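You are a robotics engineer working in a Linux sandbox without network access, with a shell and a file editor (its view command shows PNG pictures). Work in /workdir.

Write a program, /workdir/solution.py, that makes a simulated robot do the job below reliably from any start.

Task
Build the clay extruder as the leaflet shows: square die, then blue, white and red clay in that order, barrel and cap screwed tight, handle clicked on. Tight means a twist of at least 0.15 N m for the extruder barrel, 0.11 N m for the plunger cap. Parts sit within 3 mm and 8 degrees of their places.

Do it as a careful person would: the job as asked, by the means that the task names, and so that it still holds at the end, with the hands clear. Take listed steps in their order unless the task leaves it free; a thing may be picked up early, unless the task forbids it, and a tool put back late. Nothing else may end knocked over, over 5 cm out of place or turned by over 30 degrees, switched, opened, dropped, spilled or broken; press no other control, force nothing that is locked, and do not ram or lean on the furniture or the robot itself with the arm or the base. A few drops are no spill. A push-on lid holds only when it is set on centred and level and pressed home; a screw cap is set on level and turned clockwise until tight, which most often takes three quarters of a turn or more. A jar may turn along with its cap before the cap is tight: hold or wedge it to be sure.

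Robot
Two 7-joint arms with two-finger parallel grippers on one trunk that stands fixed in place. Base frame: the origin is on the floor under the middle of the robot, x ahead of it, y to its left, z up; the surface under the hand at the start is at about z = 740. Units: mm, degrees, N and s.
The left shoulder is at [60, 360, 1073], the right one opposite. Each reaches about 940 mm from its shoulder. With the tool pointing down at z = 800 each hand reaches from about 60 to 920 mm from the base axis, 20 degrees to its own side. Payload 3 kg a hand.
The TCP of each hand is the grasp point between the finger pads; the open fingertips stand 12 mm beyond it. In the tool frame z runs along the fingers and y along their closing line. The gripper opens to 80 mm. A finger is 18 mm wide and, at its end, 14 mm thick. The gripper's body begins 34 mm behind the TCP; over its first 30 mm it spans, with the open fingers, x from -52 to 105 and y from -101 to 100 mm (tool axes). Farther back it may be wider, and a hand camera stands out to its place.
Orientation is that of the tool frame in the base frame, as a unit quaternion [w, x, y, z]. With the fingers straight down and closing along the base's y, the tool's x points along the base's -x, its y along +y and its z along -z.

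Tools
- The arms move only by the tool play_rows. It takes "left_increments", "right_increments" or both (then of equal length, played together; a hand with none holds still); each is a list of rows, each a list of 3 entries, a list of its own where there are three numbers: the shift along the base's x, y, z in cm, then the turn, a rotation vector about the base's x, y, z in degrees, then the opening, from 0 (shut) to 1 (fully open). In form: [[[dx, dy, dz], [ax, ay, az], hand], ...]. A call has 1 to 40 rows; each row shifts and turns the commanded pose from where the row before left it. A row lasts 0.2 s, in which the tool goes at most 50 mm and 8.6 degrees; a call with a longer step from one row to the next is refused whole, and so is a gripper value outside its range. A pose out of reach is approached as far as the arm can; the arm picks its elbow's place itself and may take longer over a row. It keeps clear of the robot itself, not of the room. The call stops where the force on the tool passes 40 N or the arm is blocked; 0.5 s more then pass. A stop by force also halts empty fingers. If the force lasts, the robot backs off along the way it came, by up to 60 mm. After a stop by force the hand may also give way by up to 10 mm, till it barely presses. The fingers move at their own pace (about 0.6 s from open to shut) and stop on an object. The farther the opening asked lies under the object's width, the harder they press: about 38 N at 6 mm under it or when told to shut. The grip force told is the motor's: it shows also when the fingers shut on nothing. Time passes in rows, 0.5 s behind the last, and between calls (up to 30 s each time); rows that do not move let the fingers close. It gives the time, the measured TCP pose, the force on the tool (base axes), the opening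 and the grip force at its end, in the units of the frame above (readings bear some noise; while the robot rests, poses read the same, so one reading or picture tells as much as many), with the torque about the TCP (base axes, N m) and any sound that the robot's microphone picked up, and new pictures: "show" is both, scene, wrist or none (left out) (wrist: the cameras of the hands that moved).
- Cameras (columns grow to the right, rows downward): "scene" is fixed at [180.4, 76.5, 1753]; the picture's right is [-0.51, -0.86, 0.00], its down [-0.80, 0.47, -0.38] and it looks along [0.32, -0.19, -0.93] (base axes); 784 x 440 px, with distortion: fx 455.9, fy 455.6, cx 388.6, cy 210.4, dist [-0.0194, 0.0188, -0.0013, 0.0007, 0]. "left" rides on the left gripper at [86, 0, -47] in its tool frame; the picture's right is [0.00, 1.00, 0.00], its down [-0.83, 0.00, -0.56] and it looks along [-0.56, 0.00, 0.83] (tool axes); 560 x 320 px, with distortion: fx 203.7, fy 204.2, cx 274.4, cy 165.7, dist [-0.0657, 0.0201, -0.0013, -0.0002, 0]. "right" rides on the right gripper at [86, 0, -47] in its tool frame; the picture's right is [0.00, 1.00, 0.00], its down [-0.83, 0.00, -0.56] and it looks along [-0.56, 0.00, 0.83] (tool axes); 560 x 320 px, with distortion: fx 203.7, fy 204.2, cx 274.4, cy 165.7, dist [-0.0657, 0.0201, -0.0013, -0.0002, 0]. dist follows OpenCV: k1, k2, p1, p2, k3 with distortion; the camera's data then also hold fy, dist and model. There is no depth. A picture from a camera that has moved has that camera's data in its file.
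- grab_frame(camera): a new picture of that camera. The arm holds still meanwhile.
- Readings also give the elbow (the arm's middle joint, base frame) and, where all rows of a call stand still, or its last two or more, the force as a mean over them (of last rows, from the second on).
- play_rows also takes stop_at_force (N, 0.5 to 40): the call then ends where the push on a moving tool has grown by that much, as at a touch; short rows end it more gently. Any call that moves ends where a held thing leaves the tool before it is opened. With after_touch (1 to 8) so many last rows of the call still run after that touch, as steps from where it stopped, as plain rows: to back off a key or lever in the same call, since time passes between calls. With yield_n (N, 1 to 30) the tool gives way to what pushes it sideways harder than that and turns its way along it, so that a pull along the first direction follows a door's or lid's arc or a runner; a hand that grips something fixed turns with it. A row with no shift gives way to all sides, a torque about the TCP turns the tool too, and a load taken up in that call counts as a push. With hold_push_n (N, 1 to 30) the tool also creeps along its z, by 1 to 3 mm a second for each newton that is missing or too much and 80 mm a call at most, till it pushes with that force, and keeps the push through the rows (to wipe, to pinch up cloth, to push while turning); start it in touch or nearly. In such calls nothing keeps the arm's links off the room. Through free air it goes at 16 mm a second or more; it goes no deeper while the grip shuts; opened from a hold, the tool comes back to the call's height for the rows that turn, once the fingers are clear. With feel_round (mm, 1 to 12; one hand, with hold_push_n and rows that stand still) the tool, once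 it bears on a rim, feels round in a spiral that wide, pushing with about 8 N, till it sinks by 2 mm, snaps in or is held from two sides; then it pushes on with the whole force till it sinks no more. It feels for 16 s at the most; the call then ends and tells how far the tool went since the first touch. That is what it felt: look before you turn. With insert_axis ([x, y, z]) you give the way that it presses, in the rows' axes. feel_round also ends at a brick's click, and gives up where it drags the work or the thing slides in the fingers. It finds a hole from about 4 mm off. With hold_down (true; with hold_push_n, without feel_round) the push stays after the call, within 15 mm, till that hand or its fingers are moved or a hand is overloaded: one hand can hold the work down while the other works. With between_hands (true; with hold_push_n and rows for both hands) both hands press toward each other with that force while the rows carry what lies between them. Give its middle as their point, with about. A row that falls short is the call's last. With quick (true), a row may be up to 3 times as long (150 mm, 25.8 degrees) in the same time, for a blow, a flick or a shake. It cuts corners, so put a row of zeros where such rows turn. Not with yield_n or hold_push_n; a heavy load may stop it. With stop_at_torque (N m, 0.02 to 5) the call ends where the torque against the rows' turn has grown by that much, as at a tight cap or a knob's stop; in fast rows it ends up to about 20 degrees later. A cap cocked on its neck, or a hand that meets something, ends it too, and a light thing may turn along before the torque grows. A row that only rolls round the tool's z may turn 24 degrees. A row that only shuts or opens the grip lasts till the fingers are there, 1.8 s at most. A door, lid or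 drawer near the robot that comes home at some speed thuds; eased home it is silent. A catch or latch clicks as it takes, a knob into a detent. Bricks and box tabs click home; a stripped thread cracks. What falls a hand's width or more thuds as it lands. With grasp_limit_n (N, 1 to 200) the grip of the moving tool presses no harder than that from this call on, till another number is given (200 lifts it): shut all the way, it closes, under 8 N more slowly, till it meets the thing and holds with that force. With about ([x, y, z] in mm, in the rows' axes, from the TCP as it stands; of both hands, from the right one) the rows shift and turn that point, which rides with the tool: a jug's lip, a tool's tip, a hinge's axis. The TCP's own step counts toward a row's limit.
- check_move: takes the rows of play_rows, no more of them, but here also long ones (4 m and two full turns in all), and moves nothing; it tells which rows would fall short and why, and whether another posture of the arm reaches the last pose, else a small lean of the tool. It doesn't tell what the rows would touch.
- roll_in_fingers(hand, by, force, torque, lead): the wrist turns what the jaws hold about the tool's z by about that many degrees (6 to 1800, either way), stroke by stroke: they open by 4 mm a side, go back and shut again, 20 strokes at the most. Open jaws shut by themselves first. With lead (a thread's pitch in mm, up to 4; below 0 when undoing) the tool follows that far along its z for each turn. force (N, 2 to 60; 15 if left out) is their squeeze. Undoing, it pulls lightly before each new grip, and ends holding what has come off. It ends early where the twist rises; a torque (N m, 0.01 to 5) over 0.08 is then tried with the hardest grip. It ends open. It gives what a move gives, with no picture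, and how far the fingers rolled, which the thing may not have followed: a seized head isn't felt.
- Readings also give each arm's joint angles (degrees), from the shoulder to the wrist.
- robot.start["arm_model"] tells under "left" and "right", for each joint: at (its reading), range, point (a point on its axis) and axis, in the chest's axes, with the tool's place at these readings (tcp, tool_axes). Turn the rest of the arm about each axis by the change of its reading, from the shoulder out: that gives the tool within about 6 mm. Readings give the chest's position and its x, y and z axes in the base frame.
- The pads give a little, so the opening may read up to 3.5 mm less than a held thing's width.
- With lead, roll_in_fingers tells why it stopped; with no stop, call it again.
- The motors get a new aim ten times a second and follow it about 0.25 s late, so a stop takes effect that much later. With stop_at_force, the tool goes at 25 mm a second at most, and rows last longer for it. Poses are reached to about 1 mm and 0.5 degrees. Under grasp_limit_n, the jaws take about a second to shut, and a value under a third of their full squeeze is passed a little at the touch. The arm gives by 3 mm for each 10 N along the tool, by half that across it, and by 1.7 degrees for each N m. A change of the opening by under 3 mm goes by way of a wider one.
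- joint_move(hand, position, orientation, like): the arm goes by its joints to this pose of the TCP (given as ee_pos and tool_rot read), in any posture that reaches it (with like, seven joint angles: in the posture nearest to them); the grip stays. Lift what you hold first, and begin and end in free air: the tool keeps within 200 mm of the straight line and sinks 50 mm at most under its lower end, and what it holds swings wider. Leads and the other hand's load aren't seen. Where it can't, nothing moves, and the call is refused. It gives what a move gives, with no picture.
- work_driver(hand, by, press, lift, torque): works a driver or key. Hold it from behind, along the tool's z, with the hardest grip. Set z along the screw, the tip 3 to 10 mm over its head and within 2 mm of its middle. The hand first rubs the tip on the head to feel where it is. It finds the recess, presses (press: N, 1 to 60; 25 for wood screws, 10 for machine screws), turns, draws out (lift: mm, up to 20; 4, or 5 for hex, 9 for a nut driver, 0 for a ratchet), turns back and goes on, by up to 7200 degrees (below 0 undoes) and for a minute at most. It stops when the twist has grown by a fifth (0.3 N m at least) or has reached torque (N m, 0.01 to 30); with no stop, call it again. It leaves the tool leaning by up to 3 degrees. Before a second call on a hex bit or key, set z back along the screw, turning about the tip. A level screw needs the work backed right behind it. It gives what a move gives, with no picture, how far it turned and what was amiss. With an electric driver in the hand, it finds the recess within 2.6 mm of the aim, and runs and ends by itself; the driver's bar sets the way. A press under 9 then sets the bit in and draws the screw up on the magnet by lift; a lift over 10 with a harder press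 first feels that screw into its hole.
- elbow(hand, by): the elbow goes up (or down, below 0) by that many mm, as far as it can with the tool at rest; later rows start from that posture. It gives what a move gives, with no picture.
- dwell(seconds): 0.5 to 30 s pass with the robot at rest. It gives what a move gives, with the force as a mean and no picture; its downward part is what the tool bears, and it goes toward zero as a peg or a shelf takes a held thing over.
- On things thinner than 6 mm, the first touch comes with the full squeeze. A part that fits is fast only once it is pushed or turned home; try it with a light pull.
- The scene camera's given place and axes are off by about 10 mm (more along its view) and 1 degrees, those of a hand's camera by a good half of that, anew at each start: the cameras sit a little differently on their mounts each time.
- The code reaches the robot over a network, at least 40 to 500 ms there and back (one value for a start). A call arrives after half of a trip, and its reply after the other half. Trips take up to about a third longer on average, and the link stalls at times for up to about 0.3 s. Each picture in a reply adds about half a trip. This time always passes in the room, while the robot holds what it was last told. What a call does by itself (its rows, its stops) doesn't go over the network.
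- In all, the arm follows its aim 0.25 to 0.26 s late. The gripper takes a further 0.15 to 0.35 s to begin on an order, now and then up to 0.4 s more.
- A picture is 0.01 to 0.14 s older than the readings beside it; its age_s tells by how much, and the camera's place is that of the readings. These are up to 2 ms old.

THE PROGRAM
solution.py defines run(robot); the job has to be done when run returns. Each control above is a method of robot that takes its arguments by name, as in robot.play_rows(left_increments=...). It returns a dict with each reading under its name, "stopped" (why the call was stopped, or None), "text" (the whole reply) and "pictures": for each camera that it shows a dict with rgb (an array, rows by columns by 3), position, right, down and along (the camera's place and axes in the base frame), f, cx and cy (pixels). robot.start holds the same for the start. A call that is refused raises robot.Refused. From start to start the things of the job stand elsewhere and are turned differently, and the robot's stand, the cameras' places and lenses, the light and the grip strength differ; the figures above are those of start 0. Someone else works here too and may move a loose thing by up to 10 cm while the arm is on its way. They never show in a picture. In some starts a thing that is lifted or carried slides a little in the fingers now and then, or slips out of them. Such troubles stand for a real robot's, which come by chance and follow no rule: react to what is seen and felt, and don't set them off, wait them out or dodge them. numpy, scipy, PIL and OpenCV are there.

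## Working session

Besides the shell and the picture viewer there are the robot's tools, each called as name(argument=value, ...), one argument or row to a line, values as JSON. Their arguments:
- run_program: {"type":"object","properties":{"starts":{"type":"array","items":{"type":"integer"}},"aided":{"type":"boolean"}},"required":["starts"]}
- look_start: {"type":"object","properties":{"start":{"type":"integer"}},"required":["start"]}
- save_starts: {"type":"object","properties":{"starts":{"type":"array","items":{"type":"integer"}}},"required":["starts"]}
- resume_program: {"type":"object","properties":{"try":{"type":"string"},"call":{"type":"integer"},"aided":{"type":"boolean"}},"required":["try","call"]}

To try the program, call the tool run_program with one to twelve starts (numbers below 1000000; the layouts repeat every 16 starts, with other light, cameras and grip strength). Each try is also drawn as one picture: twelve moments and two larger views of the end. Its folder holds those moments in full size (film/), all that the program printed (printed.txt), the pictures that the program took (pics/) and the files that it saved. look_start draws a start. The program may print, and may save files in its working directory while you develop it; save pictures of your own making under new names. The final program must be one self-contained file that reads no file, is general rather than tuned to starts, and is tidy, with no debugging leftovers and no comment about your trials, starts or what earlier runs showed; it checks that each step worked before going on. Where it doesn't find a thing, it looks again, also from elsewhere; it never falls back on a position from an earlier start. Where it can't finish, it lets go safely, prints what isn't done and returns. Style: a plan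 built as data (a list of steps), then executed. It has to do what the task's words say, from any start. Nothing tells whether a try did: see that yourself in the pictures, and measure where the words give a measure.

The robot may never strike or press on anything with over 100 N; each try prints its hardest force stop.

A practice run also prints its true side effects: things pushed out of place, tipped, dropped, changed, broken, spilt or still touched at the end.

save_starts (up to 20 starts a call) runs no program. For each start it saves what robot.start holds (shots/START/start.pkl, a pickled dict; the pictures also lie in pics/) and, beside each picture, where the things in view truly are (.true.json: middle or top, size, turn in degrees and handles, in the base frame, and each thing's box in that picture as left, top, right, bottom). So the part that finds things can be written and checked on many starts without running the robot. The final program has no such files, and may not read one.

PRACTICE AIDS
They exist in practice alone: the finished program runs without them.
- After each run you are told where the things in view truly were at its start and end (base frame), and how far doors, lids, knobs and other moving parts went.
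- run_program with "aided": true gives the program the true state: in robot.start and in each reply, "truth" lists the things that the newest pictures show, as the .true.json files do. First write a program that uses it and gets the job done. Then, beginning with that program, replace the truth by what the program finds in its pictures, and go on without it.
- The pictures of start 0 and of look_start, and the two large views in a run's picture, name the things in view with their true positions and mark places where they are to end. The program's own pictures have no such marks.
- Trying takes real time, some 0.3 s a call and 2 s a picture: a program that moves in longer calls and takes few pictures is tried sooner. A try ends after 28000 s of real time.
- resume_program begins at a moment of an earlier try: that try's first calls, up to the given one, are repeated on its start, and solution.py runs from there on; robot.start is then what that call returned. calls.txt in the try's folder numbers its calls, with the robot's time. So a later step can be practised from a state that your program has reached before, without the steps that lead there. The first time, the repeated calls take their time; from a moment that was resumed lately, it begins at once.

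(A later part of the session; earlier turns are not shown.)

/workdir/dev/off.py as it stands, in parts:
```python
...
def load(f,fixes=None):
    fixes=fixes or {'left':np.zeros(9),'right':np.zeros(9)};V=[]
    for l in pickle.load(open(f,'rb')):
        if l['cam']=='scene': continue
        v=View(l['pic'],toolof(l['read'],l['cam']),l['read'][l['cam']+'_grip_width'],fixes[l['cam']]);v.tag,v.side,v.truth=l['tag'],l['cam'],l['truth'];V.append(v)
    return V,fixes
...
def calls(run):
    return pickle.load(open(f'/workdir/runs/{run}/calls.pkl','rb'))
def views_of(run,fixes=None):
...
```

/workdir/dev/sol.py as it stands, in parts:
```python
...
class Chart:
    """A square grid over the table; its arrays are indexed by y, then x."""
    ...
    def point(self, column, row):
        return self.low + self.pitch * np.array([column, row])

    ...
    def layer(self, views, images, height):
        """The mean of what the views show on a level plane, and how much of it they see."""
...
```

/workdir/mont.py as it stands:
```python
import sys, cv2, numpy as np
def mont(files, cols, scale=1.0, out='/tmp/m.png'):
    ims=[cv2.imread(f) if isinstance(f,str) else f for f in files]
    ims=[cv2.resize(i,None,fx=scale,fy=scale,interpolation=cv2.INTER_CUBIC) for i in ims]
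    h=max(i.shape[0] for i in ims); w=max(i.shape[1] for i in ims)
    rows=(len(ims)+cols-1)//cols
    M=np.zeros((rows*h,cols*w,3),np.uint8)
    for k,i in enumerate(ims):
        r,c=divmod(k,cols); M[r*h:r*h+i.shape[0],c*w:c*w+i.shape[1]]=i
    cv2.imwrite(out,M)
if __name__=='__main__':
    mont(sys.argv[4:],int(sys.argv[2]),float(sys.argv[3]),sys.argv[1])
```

run_program(
  starts=[17,18,19,22,25,27,28,31],
  aided=true,
)

```text
start 17: the program ran to its end; ended at 187 s after 154 calls; force stops 0; side effects: none; picture: runs/016_start17/film.png
truly, at the start (base frame, mm): square die middle [571.0, 251.0, 761.0], turned -89.0 degrees; clay slug middle [553.0, -64.0, 753.0], turned -156.0 degrees; clay slug middle [717.0, -77.0, 750.0], turned -53.0 degrees; clay slug middle [641.0, -130.0, 750.0], turned -26.0 degrees; extruder barrel middle [653.0, 166.0, 802.0], turned -89.0 degrees; plunger cap middle [569.0, 69.0, 781.0], turned -80.0 degrees; tee handle middle [677.0, -283.0, 750.0], turned 167.0 degrees; triangle die middle [573.0, 194.0, 761.0], turned -89.0 degrees; die board middle [613.0, 195.0, 755.0], turned -89.0 degrees; round die middle [574.0, 137.0, 761.0], turned -89.0 degrees; small tile middle [575.0, -250.0, 743.0], turned -90.0 degrees; leaf rod middle [575.0, 338.0, 763.0], turned -103.0 degrees; leaf rod middle [650.0, 397.0, 763.0], turned -91.0 degrees; leaf rod middle [575.0, 397.0, 763.0], turned -80.0 degrees; filler rod middle [655.0, 456.0, 763.0], turned -90.0 degrees; filler rod middle [575.0, 456.0, 763.0], turned -97.0 degrees
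truly, at the end (base frame, mm): square die middle [571.0, 251.0, 761.0], turned -89.0 degrees; clay slug middle [553.0, -64.0, 753.0], turned -156.0 degrees; clay slug middle [717.0, -77.0, 750.0], turned -53.0 degrees; clay slug middle [641.0, -130.0, 750.0], turned -26.0 degrees; extruder barrel middle [653.0, 166.0, 802.0], turned -89.0 degrees; plunger cap middle [569.0, 69.0, 781.0], turned -80.0 degrees; tee handle middle [677.0, -283.0, 750.0], turned 167.0 degrees; leaf rod middle [575.0, 397.0, 763.0], turned -80.0 degrees; leaf rod middle [575.0, 338.0, 763.0], turned -103.0 degrees; filler rod middle [575.0, 456.0, 763.0], turned -97.0 degrees; filler rod middle [575.0, 513.0, 763.0], turned -85.0 degrees; leaf rod middle [650.0, 397.0, 763.0], turned -91.0 degrees; small tile middle [575.0, -250.0, 743.0], turned -90.0 degrees; clay work tile middle [615.0, 455.0, 743.0], turned -90.0 degrees; triangle die middle [573.0, 194.0, 761.0], turned -89.0 degrees; filler rod middle [655.0, 456.0, 763.0], turned -90.0 degrees
stand [609.5 -30.2 740.3] [[-3.5, -1.9, 7.0, -0.0, 0.6, -0.1, -0.1, -0.5, -1.3], [3.1, 0.2, -12.1, -0.1, 0.1, 0.1, -0.2, 0.0, -1.1]]
square die the right arm was stopped: stopped in row 7 (right hand): the arm was blocked; the commanded pose is now the measured one
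calls 154 real 142 cpu 9

start 18: the program ran to its end; ended at 218 s after 170 calls; force stops 0; side effects: none; picture: runs/016_start18/film.png
truly, at the start (base frame, mm): square die middle [574.0, 191.0, 761.0], turned -77.0 degrees; clay slug middle [825.0, 7.0, 750.0], turned 44.0 degrees; clay slug middle [896.0, -370.0, 750.0], turned -145.0 degrees; clay slug middle [765.0, -186.0, 750.0], turned 93.0 degrees; extruder barrel middle [672.0, 125.0, 802.0], turned -77.0 degrees; plunger cap middle [825.0, -124.0, 781.0], turned 5.0 degrees; tee handle middle [702.0, -99.0, 750.0], turned -17.0 degrees; triangle die middle [587.0, 136.0, 761.0], turned -77.0 degrees; round die middle [600.0, 80.0, 761.0], turned -77.0 degrees; die board middle [626.0, 145.0, 755.0], turned -77.0 degrees; leaf rod middle [675.0, 338.0, 763.0], turned -103.0 degrees; small tile middle [675.0, -250.0, 743.0], turned -90.0 degrees; leaf rod middle [675.0, 397.0, 763.0], turned -80.0 degrees; leaf rod middle [750.0, 397.0, 763.0], turned -91.0 degrees; filler rod middle [675.0, 456.0, 763.0], turned -97.0 degrees
truly, at the end (base frame, mm): square die middle [574.0, 191.0, 761.0], turned -77.0 degrees; clay slug middle [825.0, 7.0, 750.0], turned 44.0 degrees; clay slug middle [896.0, -370.0, 750.0], turned -145.0 degrees; clay slug middle [765.0, -186.0, 750.0], turned 93.0 degrees; extruder barrel middle [672.0, 125.0, 802.0], turned -77.0 degrees; plunger cap middle [825.0, -124.0, 781.0], turned 5.0 degrees; tee handle middle [606.0, -94.0, 750.0], turned -19.0 degrees; leaf rod middle [675.0, 397.0, 763.0], turned -80.0 degrees; leaf rod middle [675.0, 338.0, 763.0], turned -103.0 degrees; filler rod middle [675.0, 456.0, 763.0], turned -97.0 degrees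; filler rod middle [675.0, 513.0, 763.0], turned -85.0 degrees; triangle die middle [587.0, 136.0, 761.0], turned -77.0 degrees; small tile middle [675.0, -250.0, 743.0], turned -90.0 degrees; filler rod middle [675.0, 570.0, 763.0], turned -102.0 degrees; clay work tile middle [715.0, 455.0, 743.0], turned -90.0 degrees
stand [710.  -30.  740.2] [[4.1, 2.4, -2.6, -0.6, -0.2, 0.3, -0.7, -0.9, -0.7], [4.0, 1.6, 5.1, -0.1, 0.2, 0.2, -0.3, -0.2, -0.7]]
calls 170 real 175 cpu 10

start 19: the program ran to its end; ended at 171 s after 156 calls; force stops 0; side effects: none; picture: runs/016_start19/film.png
truly, at the start (base frame, mm): square die middle [521.0, 237.0, 761.0], turned -91.0 degrees; clay slug middle [691.0, -20.0, 750.0], turned 89.0 degrees; clay slug middle [628.0, -121.0, 750.0], turned 104.0 degrees; clay slug middle [674.0, -108.0, 750.0], turned 56.0 degrees; extruder barrel middle [600.0, 149.0, 802.0], turned -91.0 degrees; plunger cap middle [502.0, -98.0, 781.0], turned -97.0 degrees; tee handle middle [664.0, -188.0, 750.0], turned 54.0 degrees; small tile middle [575.0, -250.0, 743.0], turned -90.0 degrees; triangle die middle [520.0, 180.0, 761.0], turned -91.0 degrees; leaf rod middle [575.0, 338.0, 763.0], turned -103.0 degrees; round die middle [520.0, 123.0, 761.0], turned -91.0 degrees; die board middle [560.0, 179.0, 755.0], turned -91.0 degrees; leaf rod middle [575.0, 397.0, 763.0], turned -80.0 degrees; leaf rod middle [650.0, 397.0, 763.0], turned -91.0 degrees; filler rod middle [575.0, 456.0, 763.0], turned -97.0 degrees; filler rod middle [655.0, 456.0, 763.0], turned -90.0 degrees
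truly, at the end (base frame, mm): square die middle [521.0, 237.0, 761.0], turned -91.0 degrees; clay slug middle [691.0, -20.0, 750.0], turned 89.0 degrees; clay slug middle [628.0, -121.0, 750.0], turned 104.0 degrees; clay slug middle [674.0, -108.0, 750.0], turned 56.0 degrees; extruder barrel middle [600.0, 149.0, 802.0], turned -91.0 degrees; plunger cap middle [502.0, -98.0, 781.0], turned -97.0 degrees; tee handle middle [664.0, -188.0, 750.0], turned 54.0 degrees; leaf rod middle [575.0, 397.0, 763.0], turned -80.0 degrees; leaf rod middle [575.0, 338.0, 763.0], turned -103.0 degrees; filler rod middle [575.0, 456.0, 763.0], turned -97.0 degrees; filler rod middle [575.0, 513.0, 763.0], turned -85.0 degrees; triangle die middle [520.0, 180.0, 761.0], turned -91.0 degrees; leaf rod middle [650.0, 397.0, 763.0], turned -91.0 degrees; small tile middle [575.0, -250.0, 743.0], turned -90.0 degrees; clay work tile middle [615.0, 455.0, 743.0], turned -90.0 degrees; filler rod middle [655.0, 456.0, 763.0], turned -90.0 degrees
stand [609.8 -30.2 740.6] [[-5.0, 1.0, 10.7, -0.1, 0.2, 0.6, 0.4, -0.5, -1.3], [-1.2, 2.0, -7.3, -0.5, 0.7, -0.1, -0.5, 0.0, -0.8]]
square die the right arm was stopped: stopped in row 7 (right hand): the arm was blocked; the commanded pose is now the measured one
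calls 156 real 138 cpu 10

start 22: the program ran to its end; ended at 191 s after 171 calls; force stops 0; side effects: none; picture: runs/016_start22/film.png
truly, at the start (base frame, mm): square die middle [643.0, 189.0, 761.0], turned -79.0 degrees; clay slug middle [479.0, -43.0, 750.0], turned 1.0 degrees; clay slug middle [614.0, -120.0, 756.0], turned 98.0 degrees; clay slug middle [486.0, -376.0, 750.0], turned 150.0 degrees; extruder barrel middle [738.0, 119.0, 802.0], turned -79.0 degrees; plunger cap middle [581.0, -15.0, 781.0], turned -91.0 degrees; tee handle middle [767.0, -171.0, 750.0], turned 103.0 degrees; small tile middle [622.0, -211.0, 743.0], turned -96.0 degrees; leaf rod middle [625.0, 338.0, 763.0], turned -103.0 degrees; leaf rod middle [625.0, 397.0, 763.0], turned -80.0 degrees; triangle die middle [654.0, 133.0, 761.0], turned -79.0 degrees; filler rod middle [625.0, 456.0, 763.0], turned -97.0 degrees; leaf rod middle [700.0, 397.0, 763.0], turned -91.0 degrees; die board middle [693.0, 141.0, 755.0], turned -79.0 degrees; round die middle [665.0, 77.0, 761.0], turned -79.0 degrees; filler rod middle [705.0, 456.0, 763.0], turned -90.0 degrees
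truly, at the end (base frame, mm): square die middle [643.0, 189.0, 761.0], turned -79.0 degrees; clay slug middle [479.0, -43.0, 750.0], turned 1.0 degrees; clay slug middle [614.0, -120.0, 756.0], turned 98.0 degrees; clay slug middle [486.0, -376.0, 750.0], turned 150.0 degrees; extruder barrel middle [738.0, 119.0, 802.0], turned -79.0 degrees; plunger cap middle [581.0, -15.0, 781.0], turned -91.0 degrees; tee handle middle [767.0, -171.0, 750.0], turned 103.0 degrees; leaf rod middle [625.0, 397.0, 763.0], turned -80.0 degrees; leaf rod middle [625.0, 338.0, 763.0], turned -103.0 degrees; filler rod middle [625.0, 456.0, 763.0], turned -97.0 degrees; filler rod middle [625.0, 513.0, 763.0], turned -85.0 degrees; leaf rod middle [700.0, 397.0, 763.0], turned -91.0 degrees; clay work tile middle [665.0, 455.0, 743.0], turned -90.0 degrees; filler rod middle [625.0, 570.0, 763.0], turned -102.0 degrees; small tile middle [622.0, -211.0, 743.0], turned -96.0 degrees; filler rod middle [705.0, 456.0, 763.0], turned -90.0 degrees
stand [659.7 -29.7 740.3] [[-2.7, 2.2, -5.6, 0.0, 0.4, -0.4, -0.0, 0.2, -0.9], [2.6, -2.4, 1.9, 0.1, -0.4, -0.2, -0.0, 0.0, -0.6]]
calls 171 real 154 cpu 9

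start 25: the program ran to its end; ended at 212 s after 166 calls; force stops 0; side effects: none; picture: runs/016_start25/film.png
truly, at the start (base frame, mm): square die middle [535.0, 206.0, 761.0], turned -94.0 degrees; clay slug middle [679.0, -303.0, 750.0], turned 44.0 degrees; clay slug middle [675.0, -185.0, 750.0], turned -10.0 degrees; clay slug middle [478.0, -344.0, 750.0], turned 91.0 degrees; extruder barrel middle [609.0, 114.0, 802.0], turned -94.0 degrees; plunger cap middle [529.0, -195.0, 781.0], turned 82.0 degrees; tee handle middle [368.0, -262.0, 750.0], turned 96.0 degrees; triangle die middle [532.0, 149.0, 761.0], turned -94.0 degrees; round die middle [528.0, 92.0, 761.0], turned -94.0 degrees; leaf rod middle [525.0, 288.0, 763.0], turned -103.0 degrees; die board middle [571.0, 147.0, 755.0], turned -94.0 degrees; leaf rod middle [525.0, 347.0, 763.0], turned -80.0 degrees; leaf rod middle [600.0, 347.0, 763.0], turned -91.0 degrees; filler rod middle [525.0, 406.0, 763.0], turned -97.0 degrees; filler rod middle [605.0, 406.0, 763.0], turned -90.0 degrees; small tile middle [539.0, -339.0, 743.0], turned -86.0 degrees
truly, at the end (base frame, mm): square die middle [543.0, 184.0, 761.0], turned -102.0 degrees; clay slug middle [679.0, -303.0, 750.0], turned 44.0 degrees; clay slug middle [675.0, -185.0, 750.0], turned -10.0 degrees; clay slug middle [478.0, -344.0, 750.0], turned 91.0 degrees; extruder barrel middle [604.0, 81.0, 802.0], turned -107.0 degrees; plunger cap middle [529.0, -195.0, 781.0], turned 82.0 degrees; tee handle middle [368.0, -262.0, 750.0], turned 96.0 degrees; small tile middle [539.0, -339.0, 743.0], turned -86.0 degrees; leaf rod middle [525.0, 347.0, 763.0], turned -80.0 degrees; filler rod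 middle [525.0, 406.0, 763.0], turned -97.0 degrees; round die middle [520.0, 72.0, 761.0], turned -102.0 degrees; leaf rod middle [525.0, 288.0, 763.0], turned -103.0 degrees; filler rod middle [525.0, 463.0, 763.0], turned -85.0 degrees; leaf rod middle [600.0, 347.0, 763.0], turned -91.0 degrees; filler rod middle [525.0, 520.0, 763.0], turned -102.0 degrees; filler rod middle [605.0, 406.0, 763.0], turned -90.0 degrees
stand [560.1 -80.1 740.5] [[-7.7, 3.3, 5.9, -0.1, 0.5, -0.1, -0.1, -0.3, -0.8], [-3.0, -0.4, -7.2, -0.1, 0.2, 0.2, 0.0, -0.1, -0.6]]
handle the right arm was stopped: stopped in row 6 (right hand): the arm was blocked (forearm on something outside); the commanded pose is now the measured one
                   ~~~~~~^^^
  File "solution.py", line 736, in park
    arm.follow(arm.route(arm.station, home, self.relief(), arm.opening, arm.load)
    ~~~~~~~~~~^^^^^^^^^^^^^^^^^^^^^^^^^^^^^^^^^^^^^^^^^^^^^^^^^^^^^^^^^^^^^^^^^^^
               or [arm.station + 120 * np.eye(6)[2], home])
               ^^^^^^^^^^^^^^^^^^^^^^^^^^^^^^^^^^^^^^^^^^^^
  File "solution.py", line 666, in follow
    raise Failed(f'the {self.side} arm was stopped: {stopped}')
<run_path>.Failed: the right arm was stopped: stopped in row 2 (right hand): the arm was blocked; the commanded pose is now the measured one

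calls 166 real 166 cpu 9

start 27: the program ran to its end; ended at 193 s after 161 calls; force stops 0; side effects: none; picture: runs/016_start27/film.png
truly, at the start (base frame, mm): square die middle [675.0, 109.0, 761.0], turned -91.0 degrees; clay slug middle [767.0, -183.0, 750.0], turned 96.0 degrees; clay slug middle [502.0, -209.0, 756.0], turned 1.0 degrees; clay slug middle [551.0, -263.0, 756.0], turned -131.0 degrees; extruder barrel middle [753.0, 21.0, 802.0], turned -91.0 degrees; plunger cap middle [681.0, -363.0, 781.0], turned 17.0 degrees; tee handle middle [760.0, -324.0, 750.0], turned -104.0 degrees; triangle die middle [673.0, 52.0, 761.0], turned -91.0 degrees; round die middle [672.0, -5.0, 761.0], turned -91.0 degrees; leaf rod middle [625.0, 238.0, 763.0], turned -103.0 degrees; die board middle [713.0, 52.0, 755.0], turned -91.0 degrees; leaf rod middle [625.0, 297.0, 763.0], turned -80.0 degrees; leaf rod middle [700.0, 297.0, 763.0], turned -91.0 degrees; small tile middle [542.0, -292.0, 743.0], turned -58.0 degrees; filler rod middle [625.0, 356.0, 763.0], turned -97.0 degrees; filler rod middle [705.0, 356.0, 763.0], turned -90.0 degrees
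truly, at the end (base frame, mm): square die middle [675.0, 109.0, 761.0], turned -91.0 degrees; clay slug middle [767.0, -183.0, 750.0], turned 96.0 degrees; clay slug middle [502.0, -209.0, 756.0], turned 1.0 degrees; clay slug middle [551.0, -263.0, 756.0], turned -131.0 degrees; extruder barrel middle [753.0, 21.0, 802.0], turned -91.0 degrees; plunger cap middle [681.0, -363.0, 781.0], turned 17.0 degrees; tee handle middle [760.0, -324.0, 750.0], turned -104.0 degrees; small tile middle [542.0, -292.0, 743.0], turned -58.0 degrees; filler rod middle [625.0, 356.0, 763.0], turned -97.0 degrees; filler rod middle [625.0, 413.0, 763.0], turned -85.0 degrees; leaf rod middle [625.0, 297.0, 763.0], turned -80.0 degrees; filler rod middle [625.0, 470.0, 763.0], turned -102.0 degrees; leaf rod middle [625.0, 238.0, 763.0], turned -103.0 degrees; clay work tile middle [665.0, 355.0, 743.0], turned -90.0 degrees; filler rod middle [705.0, 356.0, 763.0], turned -90.0 degrees; filler rod middle [705.0, 413.0, 763.0], turned -91.0 degrees
stand [ 660.1 -128.8  740.3] [[0.4, -0.3, 4.9, 0.1, 0.3, -0.2, -0.5, 0.3, -1.1], [-4.8, -4.3, 4.9, -0.0, 0.0, 0.5, -0.8, -0.5, -0.6]]
cap the right arm was stopped: stopped in row 7 (right hand): the arm was blocked; the commanded pose is now the measured one
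calls 161 real 153 cpu 9

start 28: the program ran to its end; ended at 192 s after 170 calls; force stops 0; side effects: none; picture: runs/016_start28/film.png
truly, at the start (base frame, mm): square die middle [457.0, 210.0, 761.0], turned -91.0 degrees; clay slug middle [474.0, -11.0, 750.0], turned 99.0 degrees; clay slug middle [585.0, 27.0, 750.0], turned 69.0 degrees; clay slug middle [647.0, -27.0, 750.0], turned 130.0 degrees; extruder barrel middle [535.0, 122.0, 802.0], turned -91.0 degrees; plunger cap middle [339.0, -249.0, 781.0], turned 89.0 degrees; tee handle middle [620.0, -189.0, 750.0], turned 34.0 degrees; leaf rod middle [525.0, 288.0, 763.0], turned -103.0 degrees; leaf rod middle [600.0, 347.0, 763.0], turned -91.0 degrees; leaf rod middle [525.0, 347.0, 763.0], turned -80.0 degrees; filler rod middle [605.0, 406.0, 763.0], turned -90.0 degrees; filler rod middle [525.0, 406.0, 763.0], turned -97.0 degrees; triangle die middle [455.0, 153.0, 761.0], turned -91.0 degrees; die board middle [495.0, 152.0, 755.0], turned -91.0 degrees; clay work tile middle [565.0, 405.0, 743.0], turned -90.0 degrees; round die middle [454.0, 96.0, 761.0], turned -91.0 degrees
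truly, at the end (base frame, mm): square die middle [457.0, 210.0, 761.0], turned -91.0 degrees; clay slug middle [474.0, -11.0, 750.0], turned 99.0 degrees; clay slug middle [585.0, 27.0, 750.0], turned 69.0 degrees; clay slug middle [647.0, -27.0, 750.0], turned 130.0 degrees; extruder barrel middle [535.0, 122.0, 802.0], turned -91.0 degrees; plunger cap middle [339.0, -249.0, 781.0], turned 89.0 degrees; tee handle middle [620.0, -189.0, 750.0], turned 34.0 degrees; leaf rod middle [525.0, 347.0, 763.0], turned -80.0 degrees; filler rod middle [525.0, 406.0, 763.0], turned -97.0 degrees; leaf rod middle [525.0, 288.0, 763.0], turned -103.0 degrees; filler rod middle [525.0, 463.0, 763.0], turned -85.0 degrees; small tile middle [525.0, -300.0, 743.0], turned -90.0 degrees; leaf rod middle [600.0, 347.0, 763.0], turned -91.0 degrees; filler rod middle [525.0, 520.0, 763.0], turned -102.0 degrees; filler rod middle [605.0, 406.0, 763.0], turned -90.0 degrees; clay work tile middle [565.0, 405.0, 743.0], turned -90.0 degrees
stand [560.3 -79.9 740.3] [[0.6, -6.6, 10.2, 0.6, 0.7, 0.3, -0.2, -0.3, -0.7], [2.2, 0.0, 3.1, 0.1, 0.3, -0.1, -0.2, -0.0, -0.6]]
cap the right arm was stopped: stopped in row 10 (right hand): the arm was blocked (forearm on something outside); the commanded pose is now the measured one
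calls 170 real 156 cpu 9

start 31: the program ran to its end; ended at 195 s after 173 calls; force stops 0; side effects: none; picture: runs/016_start31/film.png
truly, at the start (base frame, mm): square die middle [416.0, 197.0, 761.0], turned -97.0 degrees; clay slug middle [461.0, -457.0, 750.0], turned -116.0 degrees; clay slug middle [544.0, -198.0, 750.0], turned 44.0 degrees; clay slug middle [479.0, -287.0, 756.0], turned 91.0 degrees; extruder barrel middle [484.0, 101.0, 802.0], turned -97.0 degrees; plunger cap middle [434.0, -19.0, 781.0], turned 109.0 degrees; tee handle middle [606.0, -174.0, 750.0], turned 84.0 degrees; leaf rod middle [525.0, 288.0, 763.0], turned -103.0 degrees; leaf rod middle [600.0, 347.0, 763.0], turned -91.0 degrees; leaf rod middle [525.0, 347.0, 763.0], turned -80.0 degrees; die board middle [449.0, 135.0, 755.0], turned -97.0 degrees; filler rod middle [605.0, 406.0, 763.0], turned -90.0 degrees; triangle die middle [409.0, 140.0, 761.0], turned -97.0 degrees; filler rod middle [525.0, 406.0, 763.0], turned -97.0 degrees; small tile middle [419.0, -244.0, 743.0], turned -54.0 degrees; clay work tile middle [565.0, 405.0, 743.0], turned -90.0 degrees
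truly, at the end (base frame, mm): square die middle [416.0, 197.0, 761.0], turned -97.0 degrees; clay slug middle [461.0, -457.0, 750.0], turned -116.0 degrees; clay slug middle [544.0, -198.0, 750.0], turned 44.0 degrees; clay slug middle [479.0, -287.0, 756.0], turned 91.0 degrees; extruder barrel middle [484.0, 101.0, 802.0], turned -97.0 degrees; plunger cap middle [434.0, -19.0, 781.0], turned 109.0 degrees; tee handle middle [606.0, -174.0, 750.0], turned 84.0 degrees; leaf rod middle [525.0, 347.0, 763.0], turned -80.0 degrees; filler rod middle [525.0, 406.0, 763.0], turned -97.0 degrees; leaf rod middle [525.0, 288.0, 763.0], turned -103.0 degrees; leaf rod middle [600.0, 347.0, 763.0], turned -91.0 degrees; filler rod middle [525.0, 520.0, 763.0], turned -102.0 degrees; small tile middle [419.0, -244.0, 743.0], turned -54.0 degrees; filler rod middle [605.0, 406.0, 763.0], turned -90.0 degrees; clay work tile middle [565.0, 405.0, 743.0], turned -90.0 degrees; filler rod middle [605.0, 463.0, 763.0], turned -91.0 degrees
stand [560.1 -79.8 740.3] [[-0.3, 5.1, 0.1, 0.2, 0.2, -0.6, 0.2, -0.0, -0.7], [-0.1, -0.6, 7.8, -0.1, 0.0, -0.4, 0.1, 0.2, -0.3]]
calls 173 real 156 cpu 9
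```

```bash
cd /workdir; python3 - <<'E'
import pickle,numpy as np,glob
for f in sorted(glob.glob('runs/016*')):
    L=pickle.load(open(f+'/calls.pkl','rb'))
    M=[(i,n,k,r) for i,(n,k,r,t) in enumerate(L) if n in('play_rows','joint_move') and (k.get('hand')=='right' or 'right_increments' in k)]
    for j,(i,n,k,r) in enumerate(M):
        if not isinstance(r,tuple) and r['stopped']:
            print(f)
            for i,n,k,r in M[j-3:j+1]:
                print('  ',i,n[:2],*([r] if isinstance(r,tuple) else (np.round(r['right_ee_pos']).astype(int),np.round(r['right_joint angles']).astype(int),np.round(r['right_elbow']).astype(int),(r['stopped'] or '')[30:80])))
            break
E
cat > dev/t3.py <<'E'
from off import *
for f in ['013_start7','015_start10']+[f'016_start{s}' for s in (17,18,19,22,25,27,28,31)]:
    L,V,fx=views_of(f)
    ch=Chart((400,-800),(700,-400),2)
    o=[ch.layer(V[:2],[v.tones[...,k] for v in V[:2]],740)[0].mean(1) for k in range(3)]
    j=np.argmax(np.diff(o[0])[10:])+10
    print(f,'edge y',ch.point(0,j)[1],'wall',np.round([x[j-10] for x in o],2),'wood',np.round([x[j+6] for x in o],2))
E
cd dev; python3 t3.py
```

```text
runs/016_start17
   75 jo [596 -13 908] [ 42  27 -10 107   6  46  74] [ 227 -228 1320] 
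   76 pl [595 -12 907] [ 42  27 -10 107   6  46  74] [ 227 -225 1318] 
   78 pl [ 513 -192  994] [ 34  -5 -13 137  -2  49  44] [ 113 -346 1394] 
   79 pl [ 445 -346 1063] [ 23 -30 -19 148 -11  61  14] [ -15 -420 1385]  the arm was blocked; the commanded pose is now th
runs/016_start19
   74 jo [594  -8 910] [ 40  27  -7 106   4  47  74] [ 232 -230 1319] 
   75 pl [594  -8 908] [ 40  27  -7 107   4  47  75] [ 232 -227 1319] 
   77 pl [ 511 -192  995] [ 31  -6 -10 137  -1  48  44] [ 112 -346 1393] 
   78 pl [ 437 -359 1073] [ 20 -32 -18 148 -10  63  11] [ -25 -419 1380]  the arm was blocked; the commanded pose is now th
runs/016_start25
   160 pl [ 468 -237  862] [ 40  17 -42 156 -66 -33  30] [ 212 -301 1357] 
   161 jo [ 468 -237  862] [ -4  12   3 160 -52 -24  12] [ 205 -368 1366] 
   162 pl [ 469 -235  862] [ -5  12   4 159 -54 -23  14] [ 202 -369 1364] 
   165 pl [ 444 -246  852] [-72  23  67 159 -60   4  36] [ 179 -484 1351]  the arm was blocked (forearm on something outside
runs/016_start27
   141 pl [ 626 -318  865] [ 44  24 -41 134 -41   9  88] [ 236 -267 1333] 
   142 jo [ 626 -318  865] [ 44  24 -41 134 -41   9  88] [ 236 -267 1333] 
   145 pl [ 627 -364  866] [-15  20  10 137 -27   1  21] [ 240 -395 1342] 
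   146 pl [ 628 -396  866] [-63  34  51 135 -25   6 -33] [ 217 -526 1307]  the arm was blocked; the commanded pose is now th
runs/016_start28
   153 jo [ 292 -169 1031] [ -4 -62  66 158   9  69  94] [-196 -271 1253] 
   154 pl [ 321 -216 1030] [ 10 -48  30 164   2  61  30] [-131 -351 1335] 
   155 jo [ 321 -216 1030] [ 26 -44  13 164 -12  62  42] [ -91 -414 1357] 
   156 pl [ 348 -262 1030] [ 38 -45 -21 163 -12  62 -30] [ -58 -490 1348] : the arm was blocked (forearm on something outsid
013_start7 edge y -644.0 wall [-0.48 -0.1   0.06] wood [-0.13  0.02 -0.04]
015_start10 edge y -584.0 wall [-0.51 -0.1   0.06] wood [-0.18  0.04 -0.05]
016_start17 edge y -548.0 wall [-0.65 -0.09  0.04] wood [-0.2   0.03 -0.04]
016_start18 edge y -546.0 wall [-0.51 -0.1   0.07] wood [-0.13  0.03 -0.04]
016_start19 edge y -546.0 wall [-0.56 -0.09  0.05] wood [-0.15  0.03 -0.03]
016_start22 edge y -540.0 wall [-0.5  -0.08  0.05] wood [-0.02  0.05 -0.04]
016_start25 edge y -592.0 wall [-0.72 -0.09  0.05] wood [-0.26  0.03 -0.04]
016_start27 edge y -646.0 wall [-0.74 -0.1   0.05] wood [-0.27  0.02 -0.04]
016_start28 edge y -608.0 wall [-0.61 -0.11  0.06] wood [-0.25  0.02 -0.04]
016_start31 edge y -592.0 wall [-0.73 -0.07  0.02] wood [-0.22  0.04 -0.05]
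```

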